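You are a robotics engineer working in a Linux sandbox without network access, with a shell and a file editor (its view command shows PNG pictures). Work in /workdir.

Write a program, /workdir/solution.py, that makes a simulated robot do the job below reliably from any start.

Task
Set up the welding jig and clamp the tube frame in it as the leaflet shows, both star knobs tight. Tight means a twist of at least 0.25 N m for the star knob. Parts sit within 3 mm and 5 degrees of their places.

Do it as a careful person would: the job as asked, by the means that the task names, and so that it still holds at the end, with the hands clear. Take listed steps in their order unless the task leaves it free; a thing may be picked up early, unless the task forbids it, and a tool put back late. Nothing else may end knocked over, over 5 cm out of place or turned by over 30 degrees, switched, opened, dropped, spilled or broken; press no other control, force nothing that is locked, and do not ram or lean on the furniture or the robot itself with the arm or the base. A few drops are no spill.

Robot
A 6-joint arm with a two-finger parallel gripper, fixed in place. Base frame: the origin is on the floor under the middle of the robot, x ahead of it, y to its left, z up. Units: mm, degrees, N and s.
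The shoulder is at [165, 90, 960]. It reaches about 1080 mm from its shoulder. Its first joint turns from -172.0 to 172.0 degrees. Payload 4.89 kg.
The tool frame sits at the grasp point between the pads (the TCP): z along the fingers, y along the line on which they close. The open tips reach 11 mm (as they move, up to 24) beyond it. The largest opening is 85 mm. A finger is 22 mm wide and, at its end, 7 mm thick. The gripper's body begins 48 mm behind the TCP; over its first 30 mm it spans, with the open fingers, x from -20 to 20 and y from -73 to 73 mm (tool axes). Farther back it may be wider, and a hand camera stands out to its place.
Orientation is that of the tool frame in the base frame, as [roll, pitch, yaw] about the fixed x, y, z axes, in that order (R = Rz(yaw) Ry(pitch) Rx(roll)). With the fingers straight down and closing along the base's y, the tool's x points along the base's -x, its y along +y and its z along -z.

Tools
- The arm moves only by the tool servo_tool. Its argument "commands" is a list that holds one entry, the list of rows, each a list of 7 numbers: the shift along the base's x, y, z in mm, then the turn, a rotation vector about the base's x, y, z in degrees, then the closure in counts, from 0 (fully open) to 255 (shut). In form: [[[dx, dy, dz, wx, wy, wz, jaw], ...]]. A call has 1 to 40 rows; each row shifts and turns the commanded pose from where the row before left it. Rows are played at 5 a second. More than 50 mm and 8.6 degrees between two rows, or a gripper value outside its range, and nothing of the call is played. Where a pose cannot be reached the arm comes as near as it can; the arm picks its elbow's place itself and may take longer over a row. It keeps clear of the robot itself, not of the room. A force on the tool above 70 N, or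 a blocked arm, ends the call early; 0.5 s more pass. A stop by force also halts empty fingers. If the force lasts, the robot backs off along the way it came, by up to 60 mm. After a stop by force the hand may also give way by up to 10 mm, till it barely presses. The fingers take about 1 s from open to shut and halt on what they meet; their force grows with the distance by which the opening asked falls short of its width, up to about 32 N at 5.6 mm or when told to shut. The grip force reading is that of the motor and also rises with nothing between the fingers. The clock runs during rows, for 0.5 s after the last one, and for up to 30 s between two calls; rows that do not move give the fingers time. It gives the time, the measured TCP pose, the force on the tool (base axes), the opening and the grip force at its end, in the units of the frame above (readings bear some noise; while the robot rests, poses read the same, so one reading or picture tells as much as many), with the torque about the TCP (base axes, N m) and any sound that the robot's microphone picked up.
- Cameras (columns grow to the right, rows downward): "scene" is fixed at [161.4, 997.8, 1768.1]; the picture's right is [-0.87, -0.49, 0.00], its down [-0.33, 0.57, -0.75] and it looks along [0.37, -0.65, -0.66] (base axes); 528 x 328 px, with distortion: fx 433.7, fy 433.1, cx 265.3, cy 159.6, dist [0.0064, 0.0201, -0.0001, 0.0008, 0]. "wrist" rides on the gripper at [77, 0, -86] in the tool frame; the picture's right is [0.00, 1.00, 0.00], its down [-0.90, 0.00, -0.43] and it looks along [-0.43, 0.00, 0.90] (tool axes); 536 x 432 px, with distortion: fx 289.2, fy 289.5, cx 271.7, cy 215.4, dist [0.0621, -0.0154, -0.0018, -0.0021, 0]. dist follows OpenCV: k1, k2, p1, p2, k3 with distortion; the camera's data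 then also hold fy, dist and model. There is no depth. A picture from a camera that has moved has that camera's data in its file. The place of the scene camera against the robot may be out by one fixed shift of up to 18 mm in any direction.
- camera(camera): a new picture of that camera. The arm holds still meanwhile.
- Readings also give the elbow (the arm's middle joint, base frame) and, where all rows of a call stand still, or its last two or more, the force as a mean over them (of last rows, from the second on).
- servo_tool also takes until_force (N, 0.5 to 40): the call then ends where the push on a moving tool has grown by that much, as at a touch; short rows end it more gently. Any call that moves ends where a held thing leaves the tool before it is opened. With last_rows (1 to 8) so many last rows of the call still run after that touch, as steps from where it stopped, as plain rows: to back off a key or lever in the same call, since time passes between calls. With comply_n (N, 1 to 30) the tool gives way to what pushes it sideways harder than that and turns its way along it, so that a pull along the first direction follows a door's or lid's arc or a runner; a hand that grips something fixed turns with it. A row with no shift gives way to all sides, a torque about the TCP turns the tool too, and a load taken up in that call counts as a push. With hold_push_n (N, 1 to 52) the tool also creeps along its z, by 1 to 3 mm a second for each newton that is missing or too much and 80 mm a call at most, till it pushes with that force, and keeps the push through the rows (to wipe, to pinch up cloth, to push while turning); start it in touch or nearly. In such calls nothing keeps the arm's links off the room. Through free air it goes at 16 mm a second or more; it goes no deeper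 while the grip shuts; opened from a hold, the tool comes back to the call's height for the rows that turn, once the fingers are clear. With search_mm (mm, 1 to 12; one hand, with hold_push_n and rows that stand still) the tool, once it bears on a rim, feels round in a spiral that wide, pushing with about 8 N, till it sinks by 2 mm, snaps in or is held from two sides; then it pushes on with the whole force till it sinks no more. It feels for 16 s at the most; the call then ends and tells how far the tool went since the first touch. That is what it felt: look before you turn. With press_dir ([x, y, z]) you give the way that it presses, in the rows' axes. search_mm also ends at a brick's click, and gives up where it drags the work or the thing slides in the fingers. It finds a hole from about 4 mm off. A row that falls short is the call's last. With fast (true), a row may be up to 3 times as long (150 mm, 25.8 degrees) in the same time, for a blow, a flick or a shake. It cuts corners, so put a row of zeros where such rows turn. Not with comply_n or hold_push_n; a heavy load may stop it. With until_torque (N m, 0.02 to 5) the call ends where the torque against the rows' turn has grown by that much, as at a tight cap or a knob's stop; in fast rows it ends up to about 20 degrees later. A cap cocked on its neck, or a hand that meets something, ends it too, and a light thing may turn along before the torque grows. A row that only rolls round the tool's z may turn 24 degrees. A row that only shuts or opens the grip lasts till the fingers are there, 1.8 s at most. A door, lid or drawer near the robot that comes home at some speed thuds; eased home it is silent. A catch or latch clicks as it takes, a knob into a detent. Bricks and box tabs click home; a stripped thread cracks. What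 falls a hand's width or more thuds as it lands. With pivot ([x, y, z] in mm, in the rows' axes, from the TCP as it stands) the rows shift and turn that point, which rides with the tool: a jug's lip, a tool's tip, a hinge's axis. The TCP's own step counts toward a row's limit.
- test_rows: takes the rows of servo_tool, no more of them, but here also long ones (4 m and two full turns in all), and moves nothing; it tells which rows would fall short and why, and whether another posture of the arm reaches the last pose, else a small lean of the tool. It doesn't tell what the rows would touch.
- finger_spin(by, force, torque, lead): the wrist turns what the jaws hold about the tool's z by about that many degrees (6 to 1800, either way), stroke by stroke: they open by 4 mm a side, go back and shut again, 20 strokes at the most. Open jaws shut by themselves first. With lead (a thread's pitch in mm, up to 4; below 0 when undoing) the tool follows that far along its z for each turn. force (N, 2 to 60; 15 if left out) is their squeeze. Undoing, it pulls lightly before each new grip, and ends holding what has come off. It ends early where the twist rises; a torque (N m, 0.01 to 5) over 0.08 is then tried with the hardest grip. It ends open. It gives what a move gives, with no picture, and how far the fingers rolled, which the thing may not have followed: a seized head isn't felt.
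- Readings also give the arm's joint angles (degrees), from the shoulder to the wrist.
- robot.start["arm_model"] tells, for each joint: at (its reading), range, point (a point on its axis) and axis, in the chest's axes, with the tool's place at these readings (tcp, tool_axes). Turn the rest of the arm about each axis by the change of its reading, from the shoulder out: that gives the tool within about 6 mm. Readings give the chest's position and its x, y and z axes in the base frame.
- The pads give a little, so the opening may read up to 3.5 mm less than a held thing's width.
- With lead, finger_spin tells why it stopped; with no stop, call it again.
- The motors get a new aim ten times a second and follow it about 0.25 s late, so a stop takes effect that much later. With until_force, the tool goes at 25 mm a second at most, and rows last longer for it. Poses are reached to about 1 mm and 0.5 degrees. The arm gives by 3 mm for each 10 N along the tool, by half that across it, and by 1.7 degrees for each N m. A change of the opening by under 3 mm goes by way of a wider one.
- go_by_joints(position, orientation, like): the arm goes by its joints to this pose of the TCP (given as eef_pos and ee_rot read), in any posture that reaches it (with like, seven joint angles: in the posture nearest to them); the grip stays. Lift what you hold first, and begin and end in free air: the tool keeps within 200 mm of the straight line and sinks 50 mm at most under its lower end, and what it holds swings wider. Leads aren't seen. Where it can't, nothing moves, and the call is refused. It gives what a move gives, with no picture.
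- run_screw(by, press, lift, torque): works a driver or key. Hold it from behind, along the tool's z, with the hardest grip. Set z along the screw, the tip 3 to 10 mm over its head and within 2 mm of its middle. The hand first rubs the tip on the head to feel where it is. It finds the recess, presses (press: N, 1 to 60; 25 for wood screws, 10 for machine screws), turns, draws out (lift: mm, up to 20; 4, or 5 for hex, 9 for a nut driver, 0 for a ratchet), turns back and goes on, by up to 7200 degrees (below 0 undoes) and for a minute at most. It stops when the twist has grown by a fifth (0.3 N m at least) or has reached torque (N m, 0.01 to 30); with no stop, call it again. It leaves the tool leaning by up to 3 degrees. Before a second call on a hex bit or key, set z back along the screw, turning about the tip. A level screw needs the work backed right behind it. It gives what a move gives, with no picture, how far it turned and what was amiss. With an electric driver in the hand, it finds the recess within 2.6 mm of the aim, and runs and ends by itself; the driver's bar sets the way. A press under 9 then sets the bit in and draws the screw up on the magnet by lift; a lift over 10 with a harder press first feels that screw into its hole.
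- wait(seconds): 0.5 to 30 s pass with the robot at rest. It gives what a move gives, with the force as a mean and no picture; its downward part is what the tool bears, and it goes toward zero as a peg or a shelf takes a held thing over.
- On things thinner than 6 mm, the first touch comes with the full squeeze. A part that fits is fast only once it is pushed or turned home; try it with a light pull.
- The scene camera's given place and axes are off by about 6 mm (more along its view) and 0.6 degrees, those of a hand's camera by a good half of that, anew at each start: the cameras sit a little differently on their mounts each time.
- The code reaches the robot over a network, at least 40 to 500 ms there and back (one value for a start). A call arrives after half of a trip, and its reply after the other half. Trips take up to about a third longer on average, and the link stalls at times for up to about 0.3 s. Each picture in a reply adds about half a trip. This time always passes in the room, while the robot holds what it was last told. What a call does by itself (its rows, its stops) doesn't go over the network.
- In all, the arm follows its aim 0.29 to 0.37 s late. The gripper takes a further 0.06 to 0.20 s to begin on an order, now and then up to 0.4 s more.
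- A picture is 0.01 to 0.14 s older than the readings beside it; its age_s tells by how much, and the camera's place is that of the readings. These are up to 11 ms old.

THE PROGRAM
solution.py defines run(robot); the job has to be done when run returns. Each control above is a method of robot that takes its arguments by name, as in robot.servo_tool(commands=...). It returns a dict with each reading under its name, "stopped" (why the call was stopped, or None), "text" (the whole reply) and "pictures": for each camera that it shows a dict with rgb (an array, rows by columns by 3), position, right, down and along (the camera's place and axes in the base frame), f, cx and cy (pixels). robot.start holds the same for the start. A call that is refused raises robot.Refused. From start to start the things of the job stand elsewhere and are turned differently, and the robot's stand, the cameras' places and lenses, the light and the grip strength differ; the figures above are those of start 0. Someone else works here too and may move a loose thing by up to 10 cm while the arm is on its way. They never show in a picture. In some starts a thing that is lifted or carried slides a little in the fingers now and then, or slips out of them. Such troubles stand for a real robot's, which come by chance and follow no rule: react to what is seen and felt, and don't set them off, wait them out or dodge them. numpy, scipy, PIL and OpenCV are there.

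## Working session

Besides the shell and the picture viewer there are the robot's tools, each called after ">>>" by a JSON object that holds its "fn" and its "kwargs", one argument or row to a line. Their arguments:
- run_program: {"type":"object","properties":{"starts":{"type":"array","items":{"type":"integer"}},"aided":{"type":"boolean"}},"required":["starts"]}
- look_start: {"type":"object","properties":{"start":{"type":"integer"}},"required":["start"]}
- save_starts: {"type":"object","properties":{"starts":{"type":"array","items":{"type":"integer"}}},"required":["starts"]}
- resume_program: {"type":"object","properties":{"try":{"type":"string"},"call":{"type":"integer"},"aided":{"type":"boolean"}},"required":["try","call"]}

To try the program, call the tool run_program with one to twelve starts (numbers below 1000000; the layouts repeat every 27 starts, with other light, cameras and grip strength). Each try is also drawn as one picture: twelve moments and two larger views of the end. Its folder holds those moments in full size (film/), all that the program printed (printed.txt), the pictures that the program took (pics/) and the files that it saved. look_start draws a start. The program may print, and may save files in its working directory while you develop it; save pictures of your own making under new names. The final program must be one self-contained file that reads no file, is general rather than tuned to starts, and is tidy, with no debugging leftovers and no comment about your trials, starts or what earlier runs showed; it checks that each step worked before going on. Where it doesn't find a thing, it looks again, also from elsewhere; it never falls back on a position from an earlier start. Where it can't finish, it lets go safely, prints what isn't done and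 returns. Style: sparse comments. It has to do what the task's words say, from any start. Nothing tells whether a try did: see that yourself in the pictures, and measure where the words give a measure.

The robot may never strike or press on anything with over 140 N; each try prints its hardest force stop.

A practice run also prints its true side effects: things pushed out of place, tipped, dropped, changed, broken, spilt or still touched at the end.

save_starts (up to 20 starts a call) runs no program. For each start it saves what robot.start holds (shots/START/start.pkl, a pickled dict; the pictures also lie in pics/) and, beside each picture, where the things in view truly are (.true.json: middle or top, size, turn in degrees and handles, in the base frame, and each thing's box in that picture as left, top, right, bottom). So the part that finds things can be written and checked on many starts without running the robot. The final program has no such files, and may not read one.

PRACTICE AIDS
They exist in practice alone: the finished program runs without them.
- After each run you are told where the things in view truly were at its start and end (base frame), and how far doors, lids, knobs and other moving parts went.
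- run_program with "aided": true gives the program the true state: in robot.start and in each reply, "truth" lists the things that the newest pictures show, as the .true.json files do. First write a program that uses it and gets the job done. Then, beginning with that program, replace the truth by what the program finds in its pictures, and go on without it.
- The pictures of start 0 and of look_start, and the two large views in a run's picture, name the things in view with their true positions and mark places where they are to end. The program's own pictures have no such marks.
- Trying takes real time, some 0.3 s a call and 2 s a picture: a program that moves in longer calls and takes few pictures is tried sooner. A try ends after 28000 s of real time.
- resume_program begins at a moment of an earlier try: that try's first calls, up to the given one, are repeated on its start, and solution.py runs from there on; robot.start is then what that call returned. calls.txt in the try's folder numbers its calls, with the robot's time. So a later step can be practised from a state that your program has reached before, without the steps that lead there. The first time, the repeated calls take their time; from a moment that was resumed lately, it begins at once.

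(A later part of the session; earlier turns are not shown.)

>>> {"fn": "run_program", "kwargs": {
  "starts": [23,24,25,26,31,32,33,34,35,36,38,39]
}}

```text
start 23: the program ran to its end; ended at 2199 s after 763 calls; force stops 1, the hardest at 79 N; side effects: none; picture: runs/016_start23/film.png
truly, at the start (base frame, mm): stop pin middle [598.0, -155.0, 766.0], turned 39.0 degrees; stop pin middle [998.0, -362.0, 766.0], turned -168.0 degrees; stop pin middle [901.0, -513.0, 766.0], turned -163.0 degrees; stop pin middle [643.0, -540.0, 766.0], turned -110.0 degrees; stop pin middle [846.0, -289.0, 766.0], turned -16.0 degrees; stop pin middle [916.0, -239.0, 766.0], turned -143.0 degrees; long frame tube middle [706.0, 189.0, 752.0], turned -2.0 degrees; short frame tube middle [695.0, 394.0, 752.0], turned 169.0 degrees; locating pin middle [941.0, -293.0, 773.0], turned 74.0 degrees; hinge barrel middle [743.0, -420.0, 751.0], turned -135.0 degrees; bridge clamp middle [840.0, -556.0, 746.0], turned 179.0 degrees; thick washer middle [773.0, -285.0, 745.0], turned -107.0 degrees; long frame tube middle [713.0, 286.0, 752.0], turned -6.0 degrees; short frame tube middle [731.0, 508.0, 752.0], turned -5.0 degrees; locating pin middle [593.0, -218.0, 773.0], turned 46.0 degrees; hinge barrel middle [938.0, -169.0, 751.0], turned -161.0 degrees
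truly, at the end (base frame, mm): stop pin middle [850.0, -150.0, 776.0], turned 67.0 degrees; stop pin middle [650.0, 50.0, 776.0], turned -152.0 degrees; stop pin middle [700.0, -200.0, 776.0], turned -118.0 degrees; stop pin middle [800.0, 100.0, 776.0], turned -60.0 degrees; stop pin middle [850.0, 50.0, 776.0], turned 11.0 degrees; stop pin middle [650.0, -150.0, 776.0], turned 108.0 degrees; long frame tube middle [823.0, -51.0, 784.0], turned -89.0 degrees; short frame tube middle [750.0, -175.0, 784.0], turned 180.0 degrees; locating pin middle [750.0, 50.0, 783.0], turned -166.0 degrees; hinge barrel middle [750.0, -150.0, 786.0], turned 180.0 degrees; bridge clamp middle [750.0, -100.0, 803.0], turned -90.0 degrees; thick washer middle [750.0, -1.0, 814.0], turned -92.0 degrees; long frame tube middle [675.0, -49.0, 784.0], turned 90.0 degrees; short frame tube middle [749.0, 76.0, 784.0], turned 0.0 degrees; locating pin middle [750.0, -150.0, 783.0], turned 11.0 degrees; hinge barrel middle [750.0, 50.0, 786.0], turned -60.0 degrees
Not done: the arm stopped on its way: fell short; still to be mounted: star knob
calls 763 cpu 2350

start 24: the program ran to its end; ended at 1548 s after 630 calls; force stops 0; side effects: none; picture: runs/016_start24/film.png
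truly, at the start (base frame, mm): stop pin middle [689.0, -138.0, 766.0], turned 12.0 degrees; stop pin middle [600.0, -61.0, 766.0], turned -98.0 degrees; stop pin middle [566.0, -254.0, 766.0], turned -4.0 degrees; stop pin middle [942.0, -290.0, 766.0], turned -62.0 degrees; stop pin middle [576.0, -123.0, 766.0], turned -47.0 degrees; stop pin middle [861.0, -446.0, 766.0], turned 20.0 degrees; long frame tube middle [708.0, 292.0, 752.0], turned -2.0 degrees; short frame tube middle [658.0, 436.0, 752.0], turned -174.0 degrees; locating pin middle [711.0, -407.0, 773.0], turned -131.0 degrees; hinge barrel middle [841.0, -193.0, 751.0], turned 100.0 degrees; bridge clamp middle [744.0, -260.0, 746.0], turned 1.0 degrees; thick washer middle [664.0, -490.0, 745.0], turned -18.0 degrees; long frame tube middle [741.0, 359.0, 752.0], turned -2.0 degrees; short frame tube middle [776.0, 575.0, 752.0], turned -88.0 degrees; locating pin middle [886.0, -172.0, 773.0], turned -136.0 degrees; hinge barrel middle [874.0, -349.0, 751.0], turned 18.0 degrees
truly, at the end (base frame, mm): stop pin middle [700.0, -100.0, 776.0], turned 87.0 degrees; stop pin middle [850.0, -50.0, 776.0], turned -113.0 degrees; stop pin middle [800.0, 200.0, 776.0], turned 27.0 degrees; stop pin middle [650.0, -50.0, 776.0], turned -51.0 degrees; stop pin middle [850.0, 150.0, 776.0], turned -17.0 degrees; stop pin middle [650.0, 150.0, 776.0], turned 50.0 degrees; long frame tube middle [825.0, 50.0, 784.0], turned -90.0 degrees; short frame tube middle [750.0, 175.0, 784.0], turned 0.0 degrees; locating pin middle [750.0, -50.0, 783.0], turned -176.0 degrees; hinge barrel middle [750.0, 150.0, 786.0], turned -140.0 degrees; bridge clamp middle [751.0, 100.0, 803.0], turned 90.0 degrees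; thick washer middle [750.0, -1.0, 814.0], turned 13.0 degrees; long frame tube middle [675.0, 51.0, 784.0], turned 90.0 degrees; short frame tube middle [750.0, -76.0, 784.0], turned 180.0 degrees; locating pin middle [750.0, 150.0, 783.0], turned -32.0 degrees; hinge barrel middle [749.0, -51.0, 786.0], turned -43.0 degrees
The frame is clamped in the jig and both knobs are tight.
calls 630 cpu 232

start 25: the program ran to its end; ended at 2948 s after 880 calls; force stops 0; side effects: none; picture: runs/016_start25/film.png
truly, at the start (base frame, mm): stop pin middle [958.0, -470.0, 766.0], turned -171.0 degrees; stop pin middle [577.0, -63.0, 766.0], turned 122.0 degrees; stop pin middle [602.0, -209.0, 766.0], turned 133.0 degrees; stop pin middle [881.0, -383.0, 766.0], turned 163.0 degrees; stop pin middle [566.0, -363.0, 766.0], turned 157.0 degrees; stop pin middle [881.0, -323.0, 766.0], turned -113.0 degrees; long frame tube middle [852.0, 201.0, 752.0], turned -177.0 degrees; short frame tube middle [679.0, 358.0, 752.0], turned 178.0 degrees; locating pin middle [618.0, -577.0, 773.0], turned -107.0 degrees; hinge barrel middle [680.0, -566.0, 751.0], turned -161.0 degrees; bridge clamp middle [729.0, -348.0, 746.0], turned 3.0 degrees; thick washer middle [814.0, -500.0, 745.0], turned -72.0 degrees; long frame tube middle [750.0, 250.0, 752.0], turned 1.0 degrees; short frame tube middle [858.0, 426.0, 752.0], turned 81.0 degrees; locating pin middle [579.0, -411.0, 773.0], turned 46.0 degrees; hinge barrel middle [659.0, -237.0, 751.0], turned -5.0 degrees
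truly, at the end (base frame, mm): stop pin middle [650.0, -150.0, 776.0], turned -142.0 degrees; stop pin middle [850.0, 50.0, 776.0], turned 137.0 degrees; stop pin middle [800.0, 100.0, 776.0], turned 128.0 degrees; stop pin middle [650.0, 50.0, 776.0], turned 178.0 degrees; stop pin middle [700.0, -200.0, 776.0], turned 157.0 degrees; stop pin middle [850.0, -150.0, 776.0], turned -98.0 degrees; long frame tube middle [675.0, -50.0, 784.0], turned 90.0 degrees; short frame tube middle [750.0, -176.0, 784.0], turned 180.0 degrees; locating pin middle [750.0, -150.0, 783.0], turned -137.0 degrees; hinge barrel middle [749.0, 51.0, 786.0], turned 105.0 degrees; bridge clamp middle [751.0, -101.0, 803.0], turned 90.0 degrees; thick washer middle [750.0, -100.0, 814.0], turned -43.0 degrees; long frame tube middle [825.0, -50.0, 784.0], turned -90.0 degrees; short frame tube middle [740.0, 94.0, 784.0], turned -18.0 degrees; locating pin middle [750.0, 50.0, 783.0], turned 5.0 degrees; hinge barrel middle [750.0, -151.0, 786.0], turned 28.0 degrees
Not done: the arm stopped on its way: fell short; still to be mounted: star knob
calls 880 cpu 2386

start 26: the program ran to its end; ended at 2160 s after 752 calls; force stops 0; side effects: none; picture: runs/016_start26/film.png
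truly, at the start (base frame, mm): stop pin middle [691.0, -57.0, 766.0], turned 23.0 degrees; stop pin middle [390.0, 26.0, 766.0], turned -39.0 degrees; stop pin middle [788.0, -229.0, 766.0], turned -97.0 degrees; stop pin middle [711.0, 15.0, 766.0], turned 146.0 degrees; stop pin middle [547.0, -330.0, 766.0], turned 30.0 degrees; stop pin middle [384.0, -90.0, 766.0], turned -95.0 degrees; long frame tube middle [591.0, 340.0, 752.0], turned -6.0 degrees; short frame tube middle [401.0, 390.0, 752.0], turned -86.0 degrees; locating pin middle [833.0, -265.0, 773.0], turned -100.0 degrees; hinge barrel middle [557.0, -109.0, 751.0], turned -156.0 degrees; bridge clamp middle [603.0, -396.0, 746.0], turned 95.0 degrees; thick washer middle [760.0, -170.0, 745.0], turned -170.0 degrees; long frame tube middle [718.0, 486.0, 752.0], turned 15.0 degrees; short frame tube middle [612.0, 600.0, 752.0], turned 25.0 degrees; locating pin middle [684.0, -229.0, 773.0], turned -16.0 degrees; hinge barrel middle [724.0, 82.0, 751.0], turned 162.0 degrees
truly, at the end (base frame, mm): stop pin middle [600.0, 250.0, 776.0], turned 38.0 degrees; stop pin middle [450.0, 200.0, 776.0], turned -24.0 degrees; stop pin middle [650.0, 0.0, 776.0], turned -82.0 degrees; stop pin middle [650.0, 200.0, 776.0], turned 161.0 degrees; stop pin middle [500.0, -50.0, 776.0], turned 44.0 degrees; stop pin middle [450.0, 0.0, 776.0], turned -50.0 degrees; long frame tube middle [625.0, 100.0, 784.0], turned -90.0 degrees; short frame tube middle [552.0, -25.0, 784.0], turned 180.0 degrees; locating pin middle [550.0, 200.0, 783.0], turned 20.0 degrees; hinge barrel middle [550.0, 0.0, 786.0], turned 24.0 degrees; bridge clamp middle [550.0, 50.0, 803.0], turned 90.0 degrees; thick washer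 middle [550.0, 50.0, 814.0], turned -101.0 degrees; long frame tube middle [475.0, 100.0, 784.0], turned 90.0 degrees; short frame tube middle [551.0, 225.0, 784.0], turned 0.0 degrees; locating pin middle [550.0, 0.0, 783.0], turned -117.0 degrees; hinge barrel middle [550.0, 200.0, 786.0], turned -108.0 degrees
The frame is clamped in the jig and both knobs are tight.
calls 752 cpu 524

start 31: the program ran to its end; ended at 2217 s after 829 calls; force stops 0; side effects: none; picture: runs/016_start31/film.png
truly, at the start (base frame, mm): stop pin middle [636.0, -259.0, 766.0], turned -66.0 degrees; stop pin middle [570.0, -95.0, 768.0], turned 126.0 degrees; stop pin middle [466.0, -211.0, 766.0], turned -162.0 degrees; stop pin middle [497.0, 90.0, 766.0], turned 177.0 degrees; stop pin middle [889.0, -133.0, 766.0], turned 90.0 degrees; stop pin middle [833.0, -212.0, 766.0], turned 58.0 degrees; long frame tube middle [840.0, 202.0, 752.0], turned -103.0 degrees; short frame tube middle [639.0, 722.0, 752.0], turned 2.0 degrees; locating pin middle [576.0, -313.0, 773.0], turned -135.0 degrees; hinge barrel middle [794.0, -1.0, 751.0], turned 32.0 degrees; bridge clamp middle [621.0, -93.0, 746.0], turned -1.0 degrees; thick washer middle [486.0, -299.0, 745.0], turned -148.0 degrees; long frame tube middle [748.0, 436.0, 752.0], turned 166.0 degrees; short frame tube middle [658.0, 581.0, 752.0], turned 157.0 degrees; locating pin middle [724.0, -220.0, 773.0], turned -25.0 degrees; hinge barrel middle [811.0, -301.0, 751.0], turned 82.0 degrees
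truly, at the end (base frame, mm): stop pin middle [600.0, 50.0, 776.0], turned -49.0 degrees; stop pin middle [550.0, 100.0, 776.0], turned 155.0 degrees; stop pin middle [550.0, 300.0, 776.0], turned -117.0 degrees; stop pin middle [750.0, 299.0, 776.0], turned -168.0 degrees; stop pin middle [750.0, 100.0, 776.0], turned 101.0 degrees; stop pin middle [700.0, 350.0, 776.0], turned 102.0 degrees; long frame tube middle [575.0, 199.0, 784.0], turned 90.0 degrees; short frame tube middle [651.0, 75.0, 784.0], turned -180.0 degrees; locating pin middle [650.0, 100.0, 783.0], turned 178.0 degrees; hinge barrel middle [650.0, 299.0, 786.0], turned 76.0 degrees; bridge clamp middle [650.0, 150.0, 803.0], turned 90.0 degrees; thick washer middle [651.0, 150.0, 814.0], turned -103.0 degrees; long frame tube middle [726.0, 199.0, 784.0], turned -90.0 degrees; short frame tube middle [650.0, 327.0, 784.0], turned -2.0 degrees; locating pin middle [650.0, 299.0, 783.0], turned 102.0 degrees; hinge barrel middle [650.0, 99.0, 786.0], turned 22.0 degrees
The frame is clamped in the jig and both knobs are tight.
calls 829 cpu 436

start 32: the program ran to its end; ended at 2466 s after 866 calls; force stops 0; side effects: none; picture: runs/016_start32/film.png
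truly, at the start (base frame, mm): stop pin middle [593.0, -524.0, 766.0], turned 113.0 degrees; stop pin middle [731.0, -254.0, 766.0], turned 9.0 degrees; stop pin middle [737.0, -312.0, 766.0], turned -49.0 degrees; stop pin middle [568.0, -33.0, 766.0], turned 22.0 degrees; stop pin middle [656.0, -573.0, 766.0], turned 77.0 degrees; stop pin middle [708.0, -382.0, 766.0], turned 35.0 degrees; long frame tube middle [706.0, 174.0, 752.0], turned 1.0 degrees; short frame tube middle [715.0, 322.0, 752.0], turned 172.0 degrees; locating pin middle [948.0, -430.0, 773.0], turned -80.0 degrees; bridge clamp middle [852.0, -342.0, 746.0], turned -13.0 degrees; long frame tube middle [837.0, 242.0, 752.0], turned -8.0 degrees; short frame tube middle [696.0, 421.0, 752.0], turned 25.0 degrees; locating pin middle [739.0, -520.0, 750.0], turned 51.0 degrees; hinge barrel middle [583.0, -219.0, 751.0], turned 43.0 degrees; bridge clamp middle [792.0, -370.0, 746.0], turned -1.0 degrees; thick washer middle [856.0, -525.0, 745.0], turned -113.0 degrees
truly, at the end (base frame, mm): stop pin middle [800.0, 100.0, 776.0], turned 173.0 degrees; stop pin middle [850.0, -150.0, 776.0], turned 68.0 degrees; stop pin middle [850.0, 50.0, 776.0], turned 56.0 degrees; stop pin middle [650.0, -150.0, 776.0], turned -39.0 degrees; stop pin middle [700.0, -200.0, 776.0], turned 109.0 degrees; stop pin middle [650.0, 50.0, 776.0], turned 19.0 degrees; long frame tube middle [825.0, -50.0, 784.0], turned -90.0 degrees; short frame tube middle [750.0, -176.0, 784.0], turned 0.0 degrees; locating pin middle [750.0, 50.0, 783.0], turned 39.0 degrees; hinge barrel middle [751.0, -150.0, 786.0], turned -100.0 degrees; bridge clamp middle [750.0, -100.0, 803.0], turned 90.0 degrees; thick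 washer middle [750.0, -1.0, 814.0], turned -146.0 degrees; long frame tube middle [675.0, -49.0, 784.0], turned 90.0 degrees; short frame tube middle [750.0, 75.0, 784.0], turned 0.0 degrees; locating pin middle [750.0, -150.0, 783.0], turned -57.0 degrees; hinge barrel middle [749.0, 50.0, 786.0], turned -17.0 degrees
The frame is clamped in the jig and both knobs are tight.
calls 866 cpu 582

start 33: the program ran to its end; ended at 1851 s after 705 calls; force stops 0; side effects: none; picture: runs/016_start33/film.png
truly, at the start (base frame, mm): stop pin middle [346.0, -491.0, 766.0], turned 95.0 degrees; stop pin middle [121.0, -489.0, 766.0], turned 139.0 degrees; stop pin middle [188.0, -485.0, 766.0], turned -97.0 degrees; stop pin middle [426.0, -541.0, 766.0], turned 134.0 degrees; stop pin middle [469.0, -424.0, 766.0], turned 68.0 degrees; stop pin middle [393.0, -237.0, 766.0], turned -83.0 degrees; long frame tube middle [797.0, -114.0, 752.0], turned -42.0 degrees; short frame tube middle [835.0, 76.0, 752.0], turned 138.0 degrees; locating pin middle [641.0, -577.0, 773.0], turned -68.0 degrees; hinge barrel middle [794.0, -299.0, 751.0], turned -30.0 degrees; bridge clamp middle [251.0, -613.0, 746.0], turned -16.0 degrees; thick washer middle [353.0, -556.0, 745.0], turned -45.0 degrees; long frame tube middle [795.0, -20.0, 752.0], turned -46.0 degrees; short frame tube middle [1026.0, -58.0, 752.0], turned 59.0 degrees; locating pin middle [266.0, -337.0, 773.0], turned 90.0 degrees; hinge barrel middle [412.0, -409.0, 751.0], turned -132.0 degrees
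truly, at the end (base frame, mm): stop pin middle [460.0, -319.0, 776.0], turned 105.0 degrees; stop pin middle [459.0, -247.0, 776.0], turned -158.0 degrees; stop pin middle [601.0, -106.0, 776.0], turned -37.0 degrees; stop pin middle [601.0, -389.0, 776.0], turned 164.0 degrees; stop pin middle [743.0, -248.0, 776.0], turned 98.0 degrees; stop pin middle [743.0, -177.0, 776.0], turned -53.0 degrees; long frame tube middle [654.0, -301.0, 784.0], turned -135.0 degrees; short frame tube middle [690.0, -159.0, 784.0], turned -45.0 degrees; locating pin middle [672.0, -177.0, 783.0], turned 30.0 degrees; hinge barrel middle [672.0, -177.0, 786.0], turned 45.0 degrees; bridge clamp middle [566.0, -284.0, 803.0], turned 45.0 degrees; thick washer middle [566.0, -283.0, 814.0], turned -108.0 degrees; long frame tube middle [547.0, -195.0, 784.0], turned 45.0 degrees; short frame tube middle [512.0, -336.0, 784.0], turned 135.0 degrees; locating pin middle [530.0, -319.0, 783.0], turned 29.0 degrees; hinge barrel middle [530.0, -319.0, 786.0], turned 153.0 degrees
The frame is clamped in the jig and both knobs are tight.
calls 705 cpu 283

start 34: the program ran to its end; ended at 1680 s after 714 calls; force stops 0; side effects: none; picture: runs/016_start34/film.png
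truly, at the start (base frame, mm): stop pin middle [785.0, 31.0, 766.0], turned -151.0 degrees; stop pin middle [453.0, 122.0, 752.0], turned 93.0 degrees; stop pin middle [878.0, 46.0, 766.0], turned 16.0 degrees; stop pin middle [397.0, 227.0, 766.0], turned 169.0 degrees; stop pin middle [639.0, -27.0, 766.0], turned 91.0 degrees; stop pin middle [660.0, 429.0, 766.0], turned 63.0 degrees; long frame tube middle [316.0, 576.0, 752.0], turned -144.0 degrees; short frame tube middle [74.0, 619.0, 752.0], turned -14.0 degrees; locating pin middle [897.0, 291.0, 773.0], turned -166.0 degrees; hinge barrel middle [802.0, 412.0, 751.0], turned 19.0 degrees; bridge clamp middle [682.0, 151.0, 746.0], turned 51.0 degrees; thick washer middle [878.0, 168.0, 745.0], turned 112.0 degrees; long frame tube middle [263.0, 626.0, 752.0], turned 48.0 degrees; short frame tube middle [295.0, 765.0, 752.0], turned -146.0 degrees; locating pin middle [747.0, -30.0, 773.0], turned 16.0 degrees; hinge barrel middle [530.0, 542.0, 751.0], turned 151.0 degrees
truly, at the end (base frame, mm): stop pin middle [389.0, 531.0, 776.0], turned -88.0 degrees; stop pin middle [459.0, 247.0, 776.0], turned 42.0 degrees; stop pin middle [530.0, 247.0, 776.0], turned 31.0 degrees; stop pin middle [601.0, 389.0, 776.0], turned -175.0 degrees; stop pin middle [318.0, 389.0, 776.0], turned 77.0 degrees; stop pin middle [459.0, 531.0, 776.0], turned 79.0 degrees; long frame tube middle [406.0, 337.0, 784.0], turned 135.0 degrees; short frame tube middle [371.0, 478.0, 784.0], turned 45.0 degrees; locating pin middle [897.0, 292.0, 773.0], turned -175.0 degrees; hinge barrel middle [802.0, 412.0, 751.0], turned 19.0 degrees; bridge clamp middle [682.0, 151.0, 746.0], turned 51.0 degrees; thick washer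 middle [878.0, 168.0, 745.0], turned 112.0 degrees; long frame tube middle [513.0, 442.0, 784.0], turned -45.0 degrees; short frame tube middle [548.0, 301.0, 784.0], turned 45.0 degrees; locating pin middle [389.0, 460.0, 783.0], turned 168.0 degrees; hinge barrel middle [530.0, 549.0, 751.0], turned 159.0 degrees
Not done: no locating pin is to be seen; still to be mounted: locating pin, hinge barrel, hinge barrel, bridge clamp, bridge clamp, washer, washer, star knob, star knob
calls 714 cpu 715

start 35: the program ran to its end; ended at 1847 s after 617 calls; force stops 0; side effects: none; picture: runs/016_start35/film.png
truly, at the start (base frame, mm): stop pin middle [591.0, -173.0, 766.0], turned 91.0 degrees; stop pin middle [711.0, -571.0, 766.0], turned -41.0 degrees; stop pin middle [841.0, -434.0, 766.0], turned -157.0 degrees; stop pin middle [578.0, -399.0, 766.0], turned 81.0 degrees; stop pin middle [897.0, -315.0, 766.0], turned -132.0 degrees; stop pin middle [616.0, -607.0, 766.0], turned -102.0 degrees; long frame tube middle [833.0, 114.0, 752.0], turned 172.0 degrees; short frame tube middle [699.0, 311.0, 752.0], turned 167.0 degrees; locating pin middle [614.0, -305.0, 773.0], turned 73.0 degrees; hinge barrel middle [850.0, -362.0, 751.0], turned 98.0 degrees; bridge clamp middle [733.0, -408.0, 746.0], turned -2.0 degrees; thick washer middle [832.0, -559.0, 745.0], turned 147.0 degrees; long frame tube middle [725.0, 212.0, 752.0], turned 178.0 degrees; short frame tube middle [716.0, 419.0, 752.0], turned 158.0 degrees; locating pin middle [764.0, -596.0, 773.0], turned 126.0 degrees; hinge barrel middle [656.0, -304.0, 751.0], turned 174.0 degrees
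truly, at the end (base frame, mm): stop pin middle [850.0, 0.0, 776.0], turned 143.0 degrees; stop pin middle [700.0, -250.0, 776.0], turned -33.0 degrees; stop pin middle [650.0, 0.0, 776.0], turned -123.0 degrees; stop pin middle [800.0, 49.0, 776.0], turned 77.0 degrees; stop pin middle [850.0, -200.0, 776.0], turned -123.0 degrees; stop pin middle [650.0, -200.0, 776.0], turned -79.0 degrees; long frame tube middle [688.0, -71.0, 784.0], turned 96.0 degrees; short frame tube middle [793.0, -271.0, 784.0], turned 134.0 degrees; locating pin middle [750.0, 0.0, 783.0], turned 35.0 degrees; hinge barrel middle [749.0, -200.0, 786.0], turned 34.0 degrees; bridge clamp middle [733.0, -408.0, 746.0], turned -2.0 degrees; thick washer middle [832.0, -559.0, 745.0], turned 147.0 degrees; long frame tube middle [809.0, -115.0, 784.0], turned -94.0 degrees; short frame tube middle [747.0, 42.0, 784.0], turned -21.0 degrees; locating pin middle [750.0, -200.0, 783.0], turned 88.0 degrees; hinge barrel middle [749.0, 0.0, 786.0], turned -7.0 degrees
Not done: the long tube is no longer where it was; still to be mounted: long tube, bridge clamp, bridge clamp, washer, washer, star knob, star knob
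calls 617 cpu 2981

start 36: the program ran to its end; ended at 2225 s after 747 calls; force stops 0; side effects: none; picture: runs/016_start36/film.png
truly, at the start (base frame, mm): stop pin middle [803.0, -346.0, 766.0], turned 90.0 degrees; stop pin middle [581.0, -184.0, 766.0], turned 121.0 degrees; stop pin middle [577.0, -472.0, 766.0], turned -138.0 degrees; stop pin middle [825.0, -559.0, 766.0], turned -166.0 degrees; stop pin middle [751.0, -345.0, 766.0], turned -155.0 degrees; stop pin middle [573.0, -333.0, 766.0], turned -22.0 degrees; long frame tube middle [780.0, 145.0, 752.0], turned -3.0 degrees; short frame tube middle [726.0, 276.0, 752.0], turned 179.0 degrees; locating pin middle [717.0, -421.0, 773.0], turned -171.0 degrees; hinge barrel middle [832.0, -441.0, 751.0], turned -13.0 degrees; bridge clamp middle [659.0, -646.0, 746.0], turned 2.0 degrees; thick washer middle [982.0, -97.0, 745.0], turned 29.0 degrees; long frame tube middle [750.0, 200.0, 752.0], turned 1.0 degrees; short frame tube middle [705.0, 382.0, 752.0], turned -49.0 degrees; locating pin middle [917.0, -298.0, 773.0], turned -4.0 degrees; hinge barrel middle [622.0, -309.0, 751.0], turned 146.0 degrees
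truly, at the end (base frame, mm): stop pin middle [850.0, -200.0, 776.0], turned 90.0 degrees; stop pin middle [850.0, 0.0, 776.0], turned 136.0 degrees; stop pin middle [700.0, -250.0, 776.0], turned -168.0 degrees; stop pin middle [650.0, 0.0, 776.0], turned -121.0 degrees; stop pin middle [800.0, 50.0, 776.0], turned -121.0 degrees; stop pin middle [650.0, -200.0, 776.0], turned 50.0 degrees; long frame tube middle [825.0, -100.0, 784.0], turned -90.0 degrees; short frame tube middle [750.0, -226.0, 784.0], turned -180.0 degrees; locating pin middle [750.0, 0.0, 783.0], turned 144.0 degrees; hinge barrel middle [750.0, 0.0, 786.0], turned -58.0 degrees; bridge clamp middle [749.0, -50.0, 803.0], turned -90.0 degrees; thick washer middle [750.0, -150.0, 814.0], turned 44.0 degrees; long frame tube middle [675.0, -99.0, 784.0], turned 90.0 degrees; short frame tube middle [750.0, 25.0, 784.0], turned 0.0 degrees; locating pin middle [750.0, -200.0, 783.0], turned -64.0 degrees; hinge barrel middle [750.0, -201.0, 786.0], turned 147.0 degrees
Not done: the arm stopped on its way: fell short; still to be mounted: star knob
calls 747 cpu 1214

start 38: the simulator could not run this start; take another

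start 39: the program ran to its end; ended at 1764 s after 683 calls; force stops 0; side effects: none; picture: runs/016_start39/film.png
truly, at the start (base frame, mm): stop pin middle [931.0, -286.0, 766.0], turned 7.0 degrees; stop pin middle [617.0, -4.0, 766.0], turned 132.0 degrees; stop pin middle [687.0, -461.0, 766.0], turned 173.0 degrees; stop pin middle [944.0, -147.0, 766.0], turned 113.0 degrees; stop pin middle [867.0, -360.0, 766.0], turned 87.0 degrees; stop pin middle [797.0, -397.0, 766.0], turned 10.0 degrees; long frame tube middle [987.0, 172.0, 752.0], turned 81.0 degrees; short frame tube middle [753.0, 293.0, 752.0], turned -8.0 degrees; locating pin middle [690.0, -402.0, 773.0], turned -177.0 degrees; hinge barrel middle [698.0, -142.0, 751.0], turned -3.0 degrees; bridge clamp middle [811.0, -165.0, 746.0], turned -97.0 degrees; thick washer middle [765.0, -480.0, 745.0], turned 176.0 degrees; long frame tube middle [772.0, 392.0, 752.0], turned -10.0 degrees; short frame tube middle [741.0, 546.0, 752.0], turned -64.0 degrees; locating pin middle [796.0, -266.0, 773.0], turned -90.0 degrees; hinge barrel middle [1015.0, -173.0, 751.0], turned 47.0 degrees
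truly, at the end (base frame, mm): stop pin middle [700.0, -50.0, 776.0], turned 37.0 degrees; stop pin middle [900.0, 150.0, 776.0], turned 146.0 degrees; stop pin middle [750.0, -100.0, 776.0], turned -157.0 degrees; stop pin middle [700.0, 150.0, 776.0], turned 127.0 degrees; stop pin middle [900.0, -50.0, 776.0], turned 102.0 degrees; stop pin middle [850.0, 200.0, 776.0], turned 55.0 degrees; long frame tube middle [725.0, 51.0, 784.0], turned 90.0 degrees; short frame tube middle [801.0, 175.0, 784.0], turned 0.0 degrees; locating pin middle [800.0, -50.0, 783.0], turned 138.0 degrees; hinge barrel middle [801.0, 151.0, 786.0], turned 12.0 degrees; bridge clamp middle [801.0, 100.0, 803.0], turned -90.0 degrees; thick washer middle [801.0, 100.0, 814.0], turned -139.0 degrees; long frame tube middle [876.0, 50.0, 784.0], turned -90.0 degrees; short frame tube middle [800.0, -75.0, 784.0], turned 180.0 degrees; locating pin middle [800.0, 150.0, 783.0], turned 30.0 degrees; hinge barrel middle [800.0, -50.0, 786.0], turned -59.0 degrees
The frame is clamped in the jig and both knobs are tight.
calls 683 cpu 302
```

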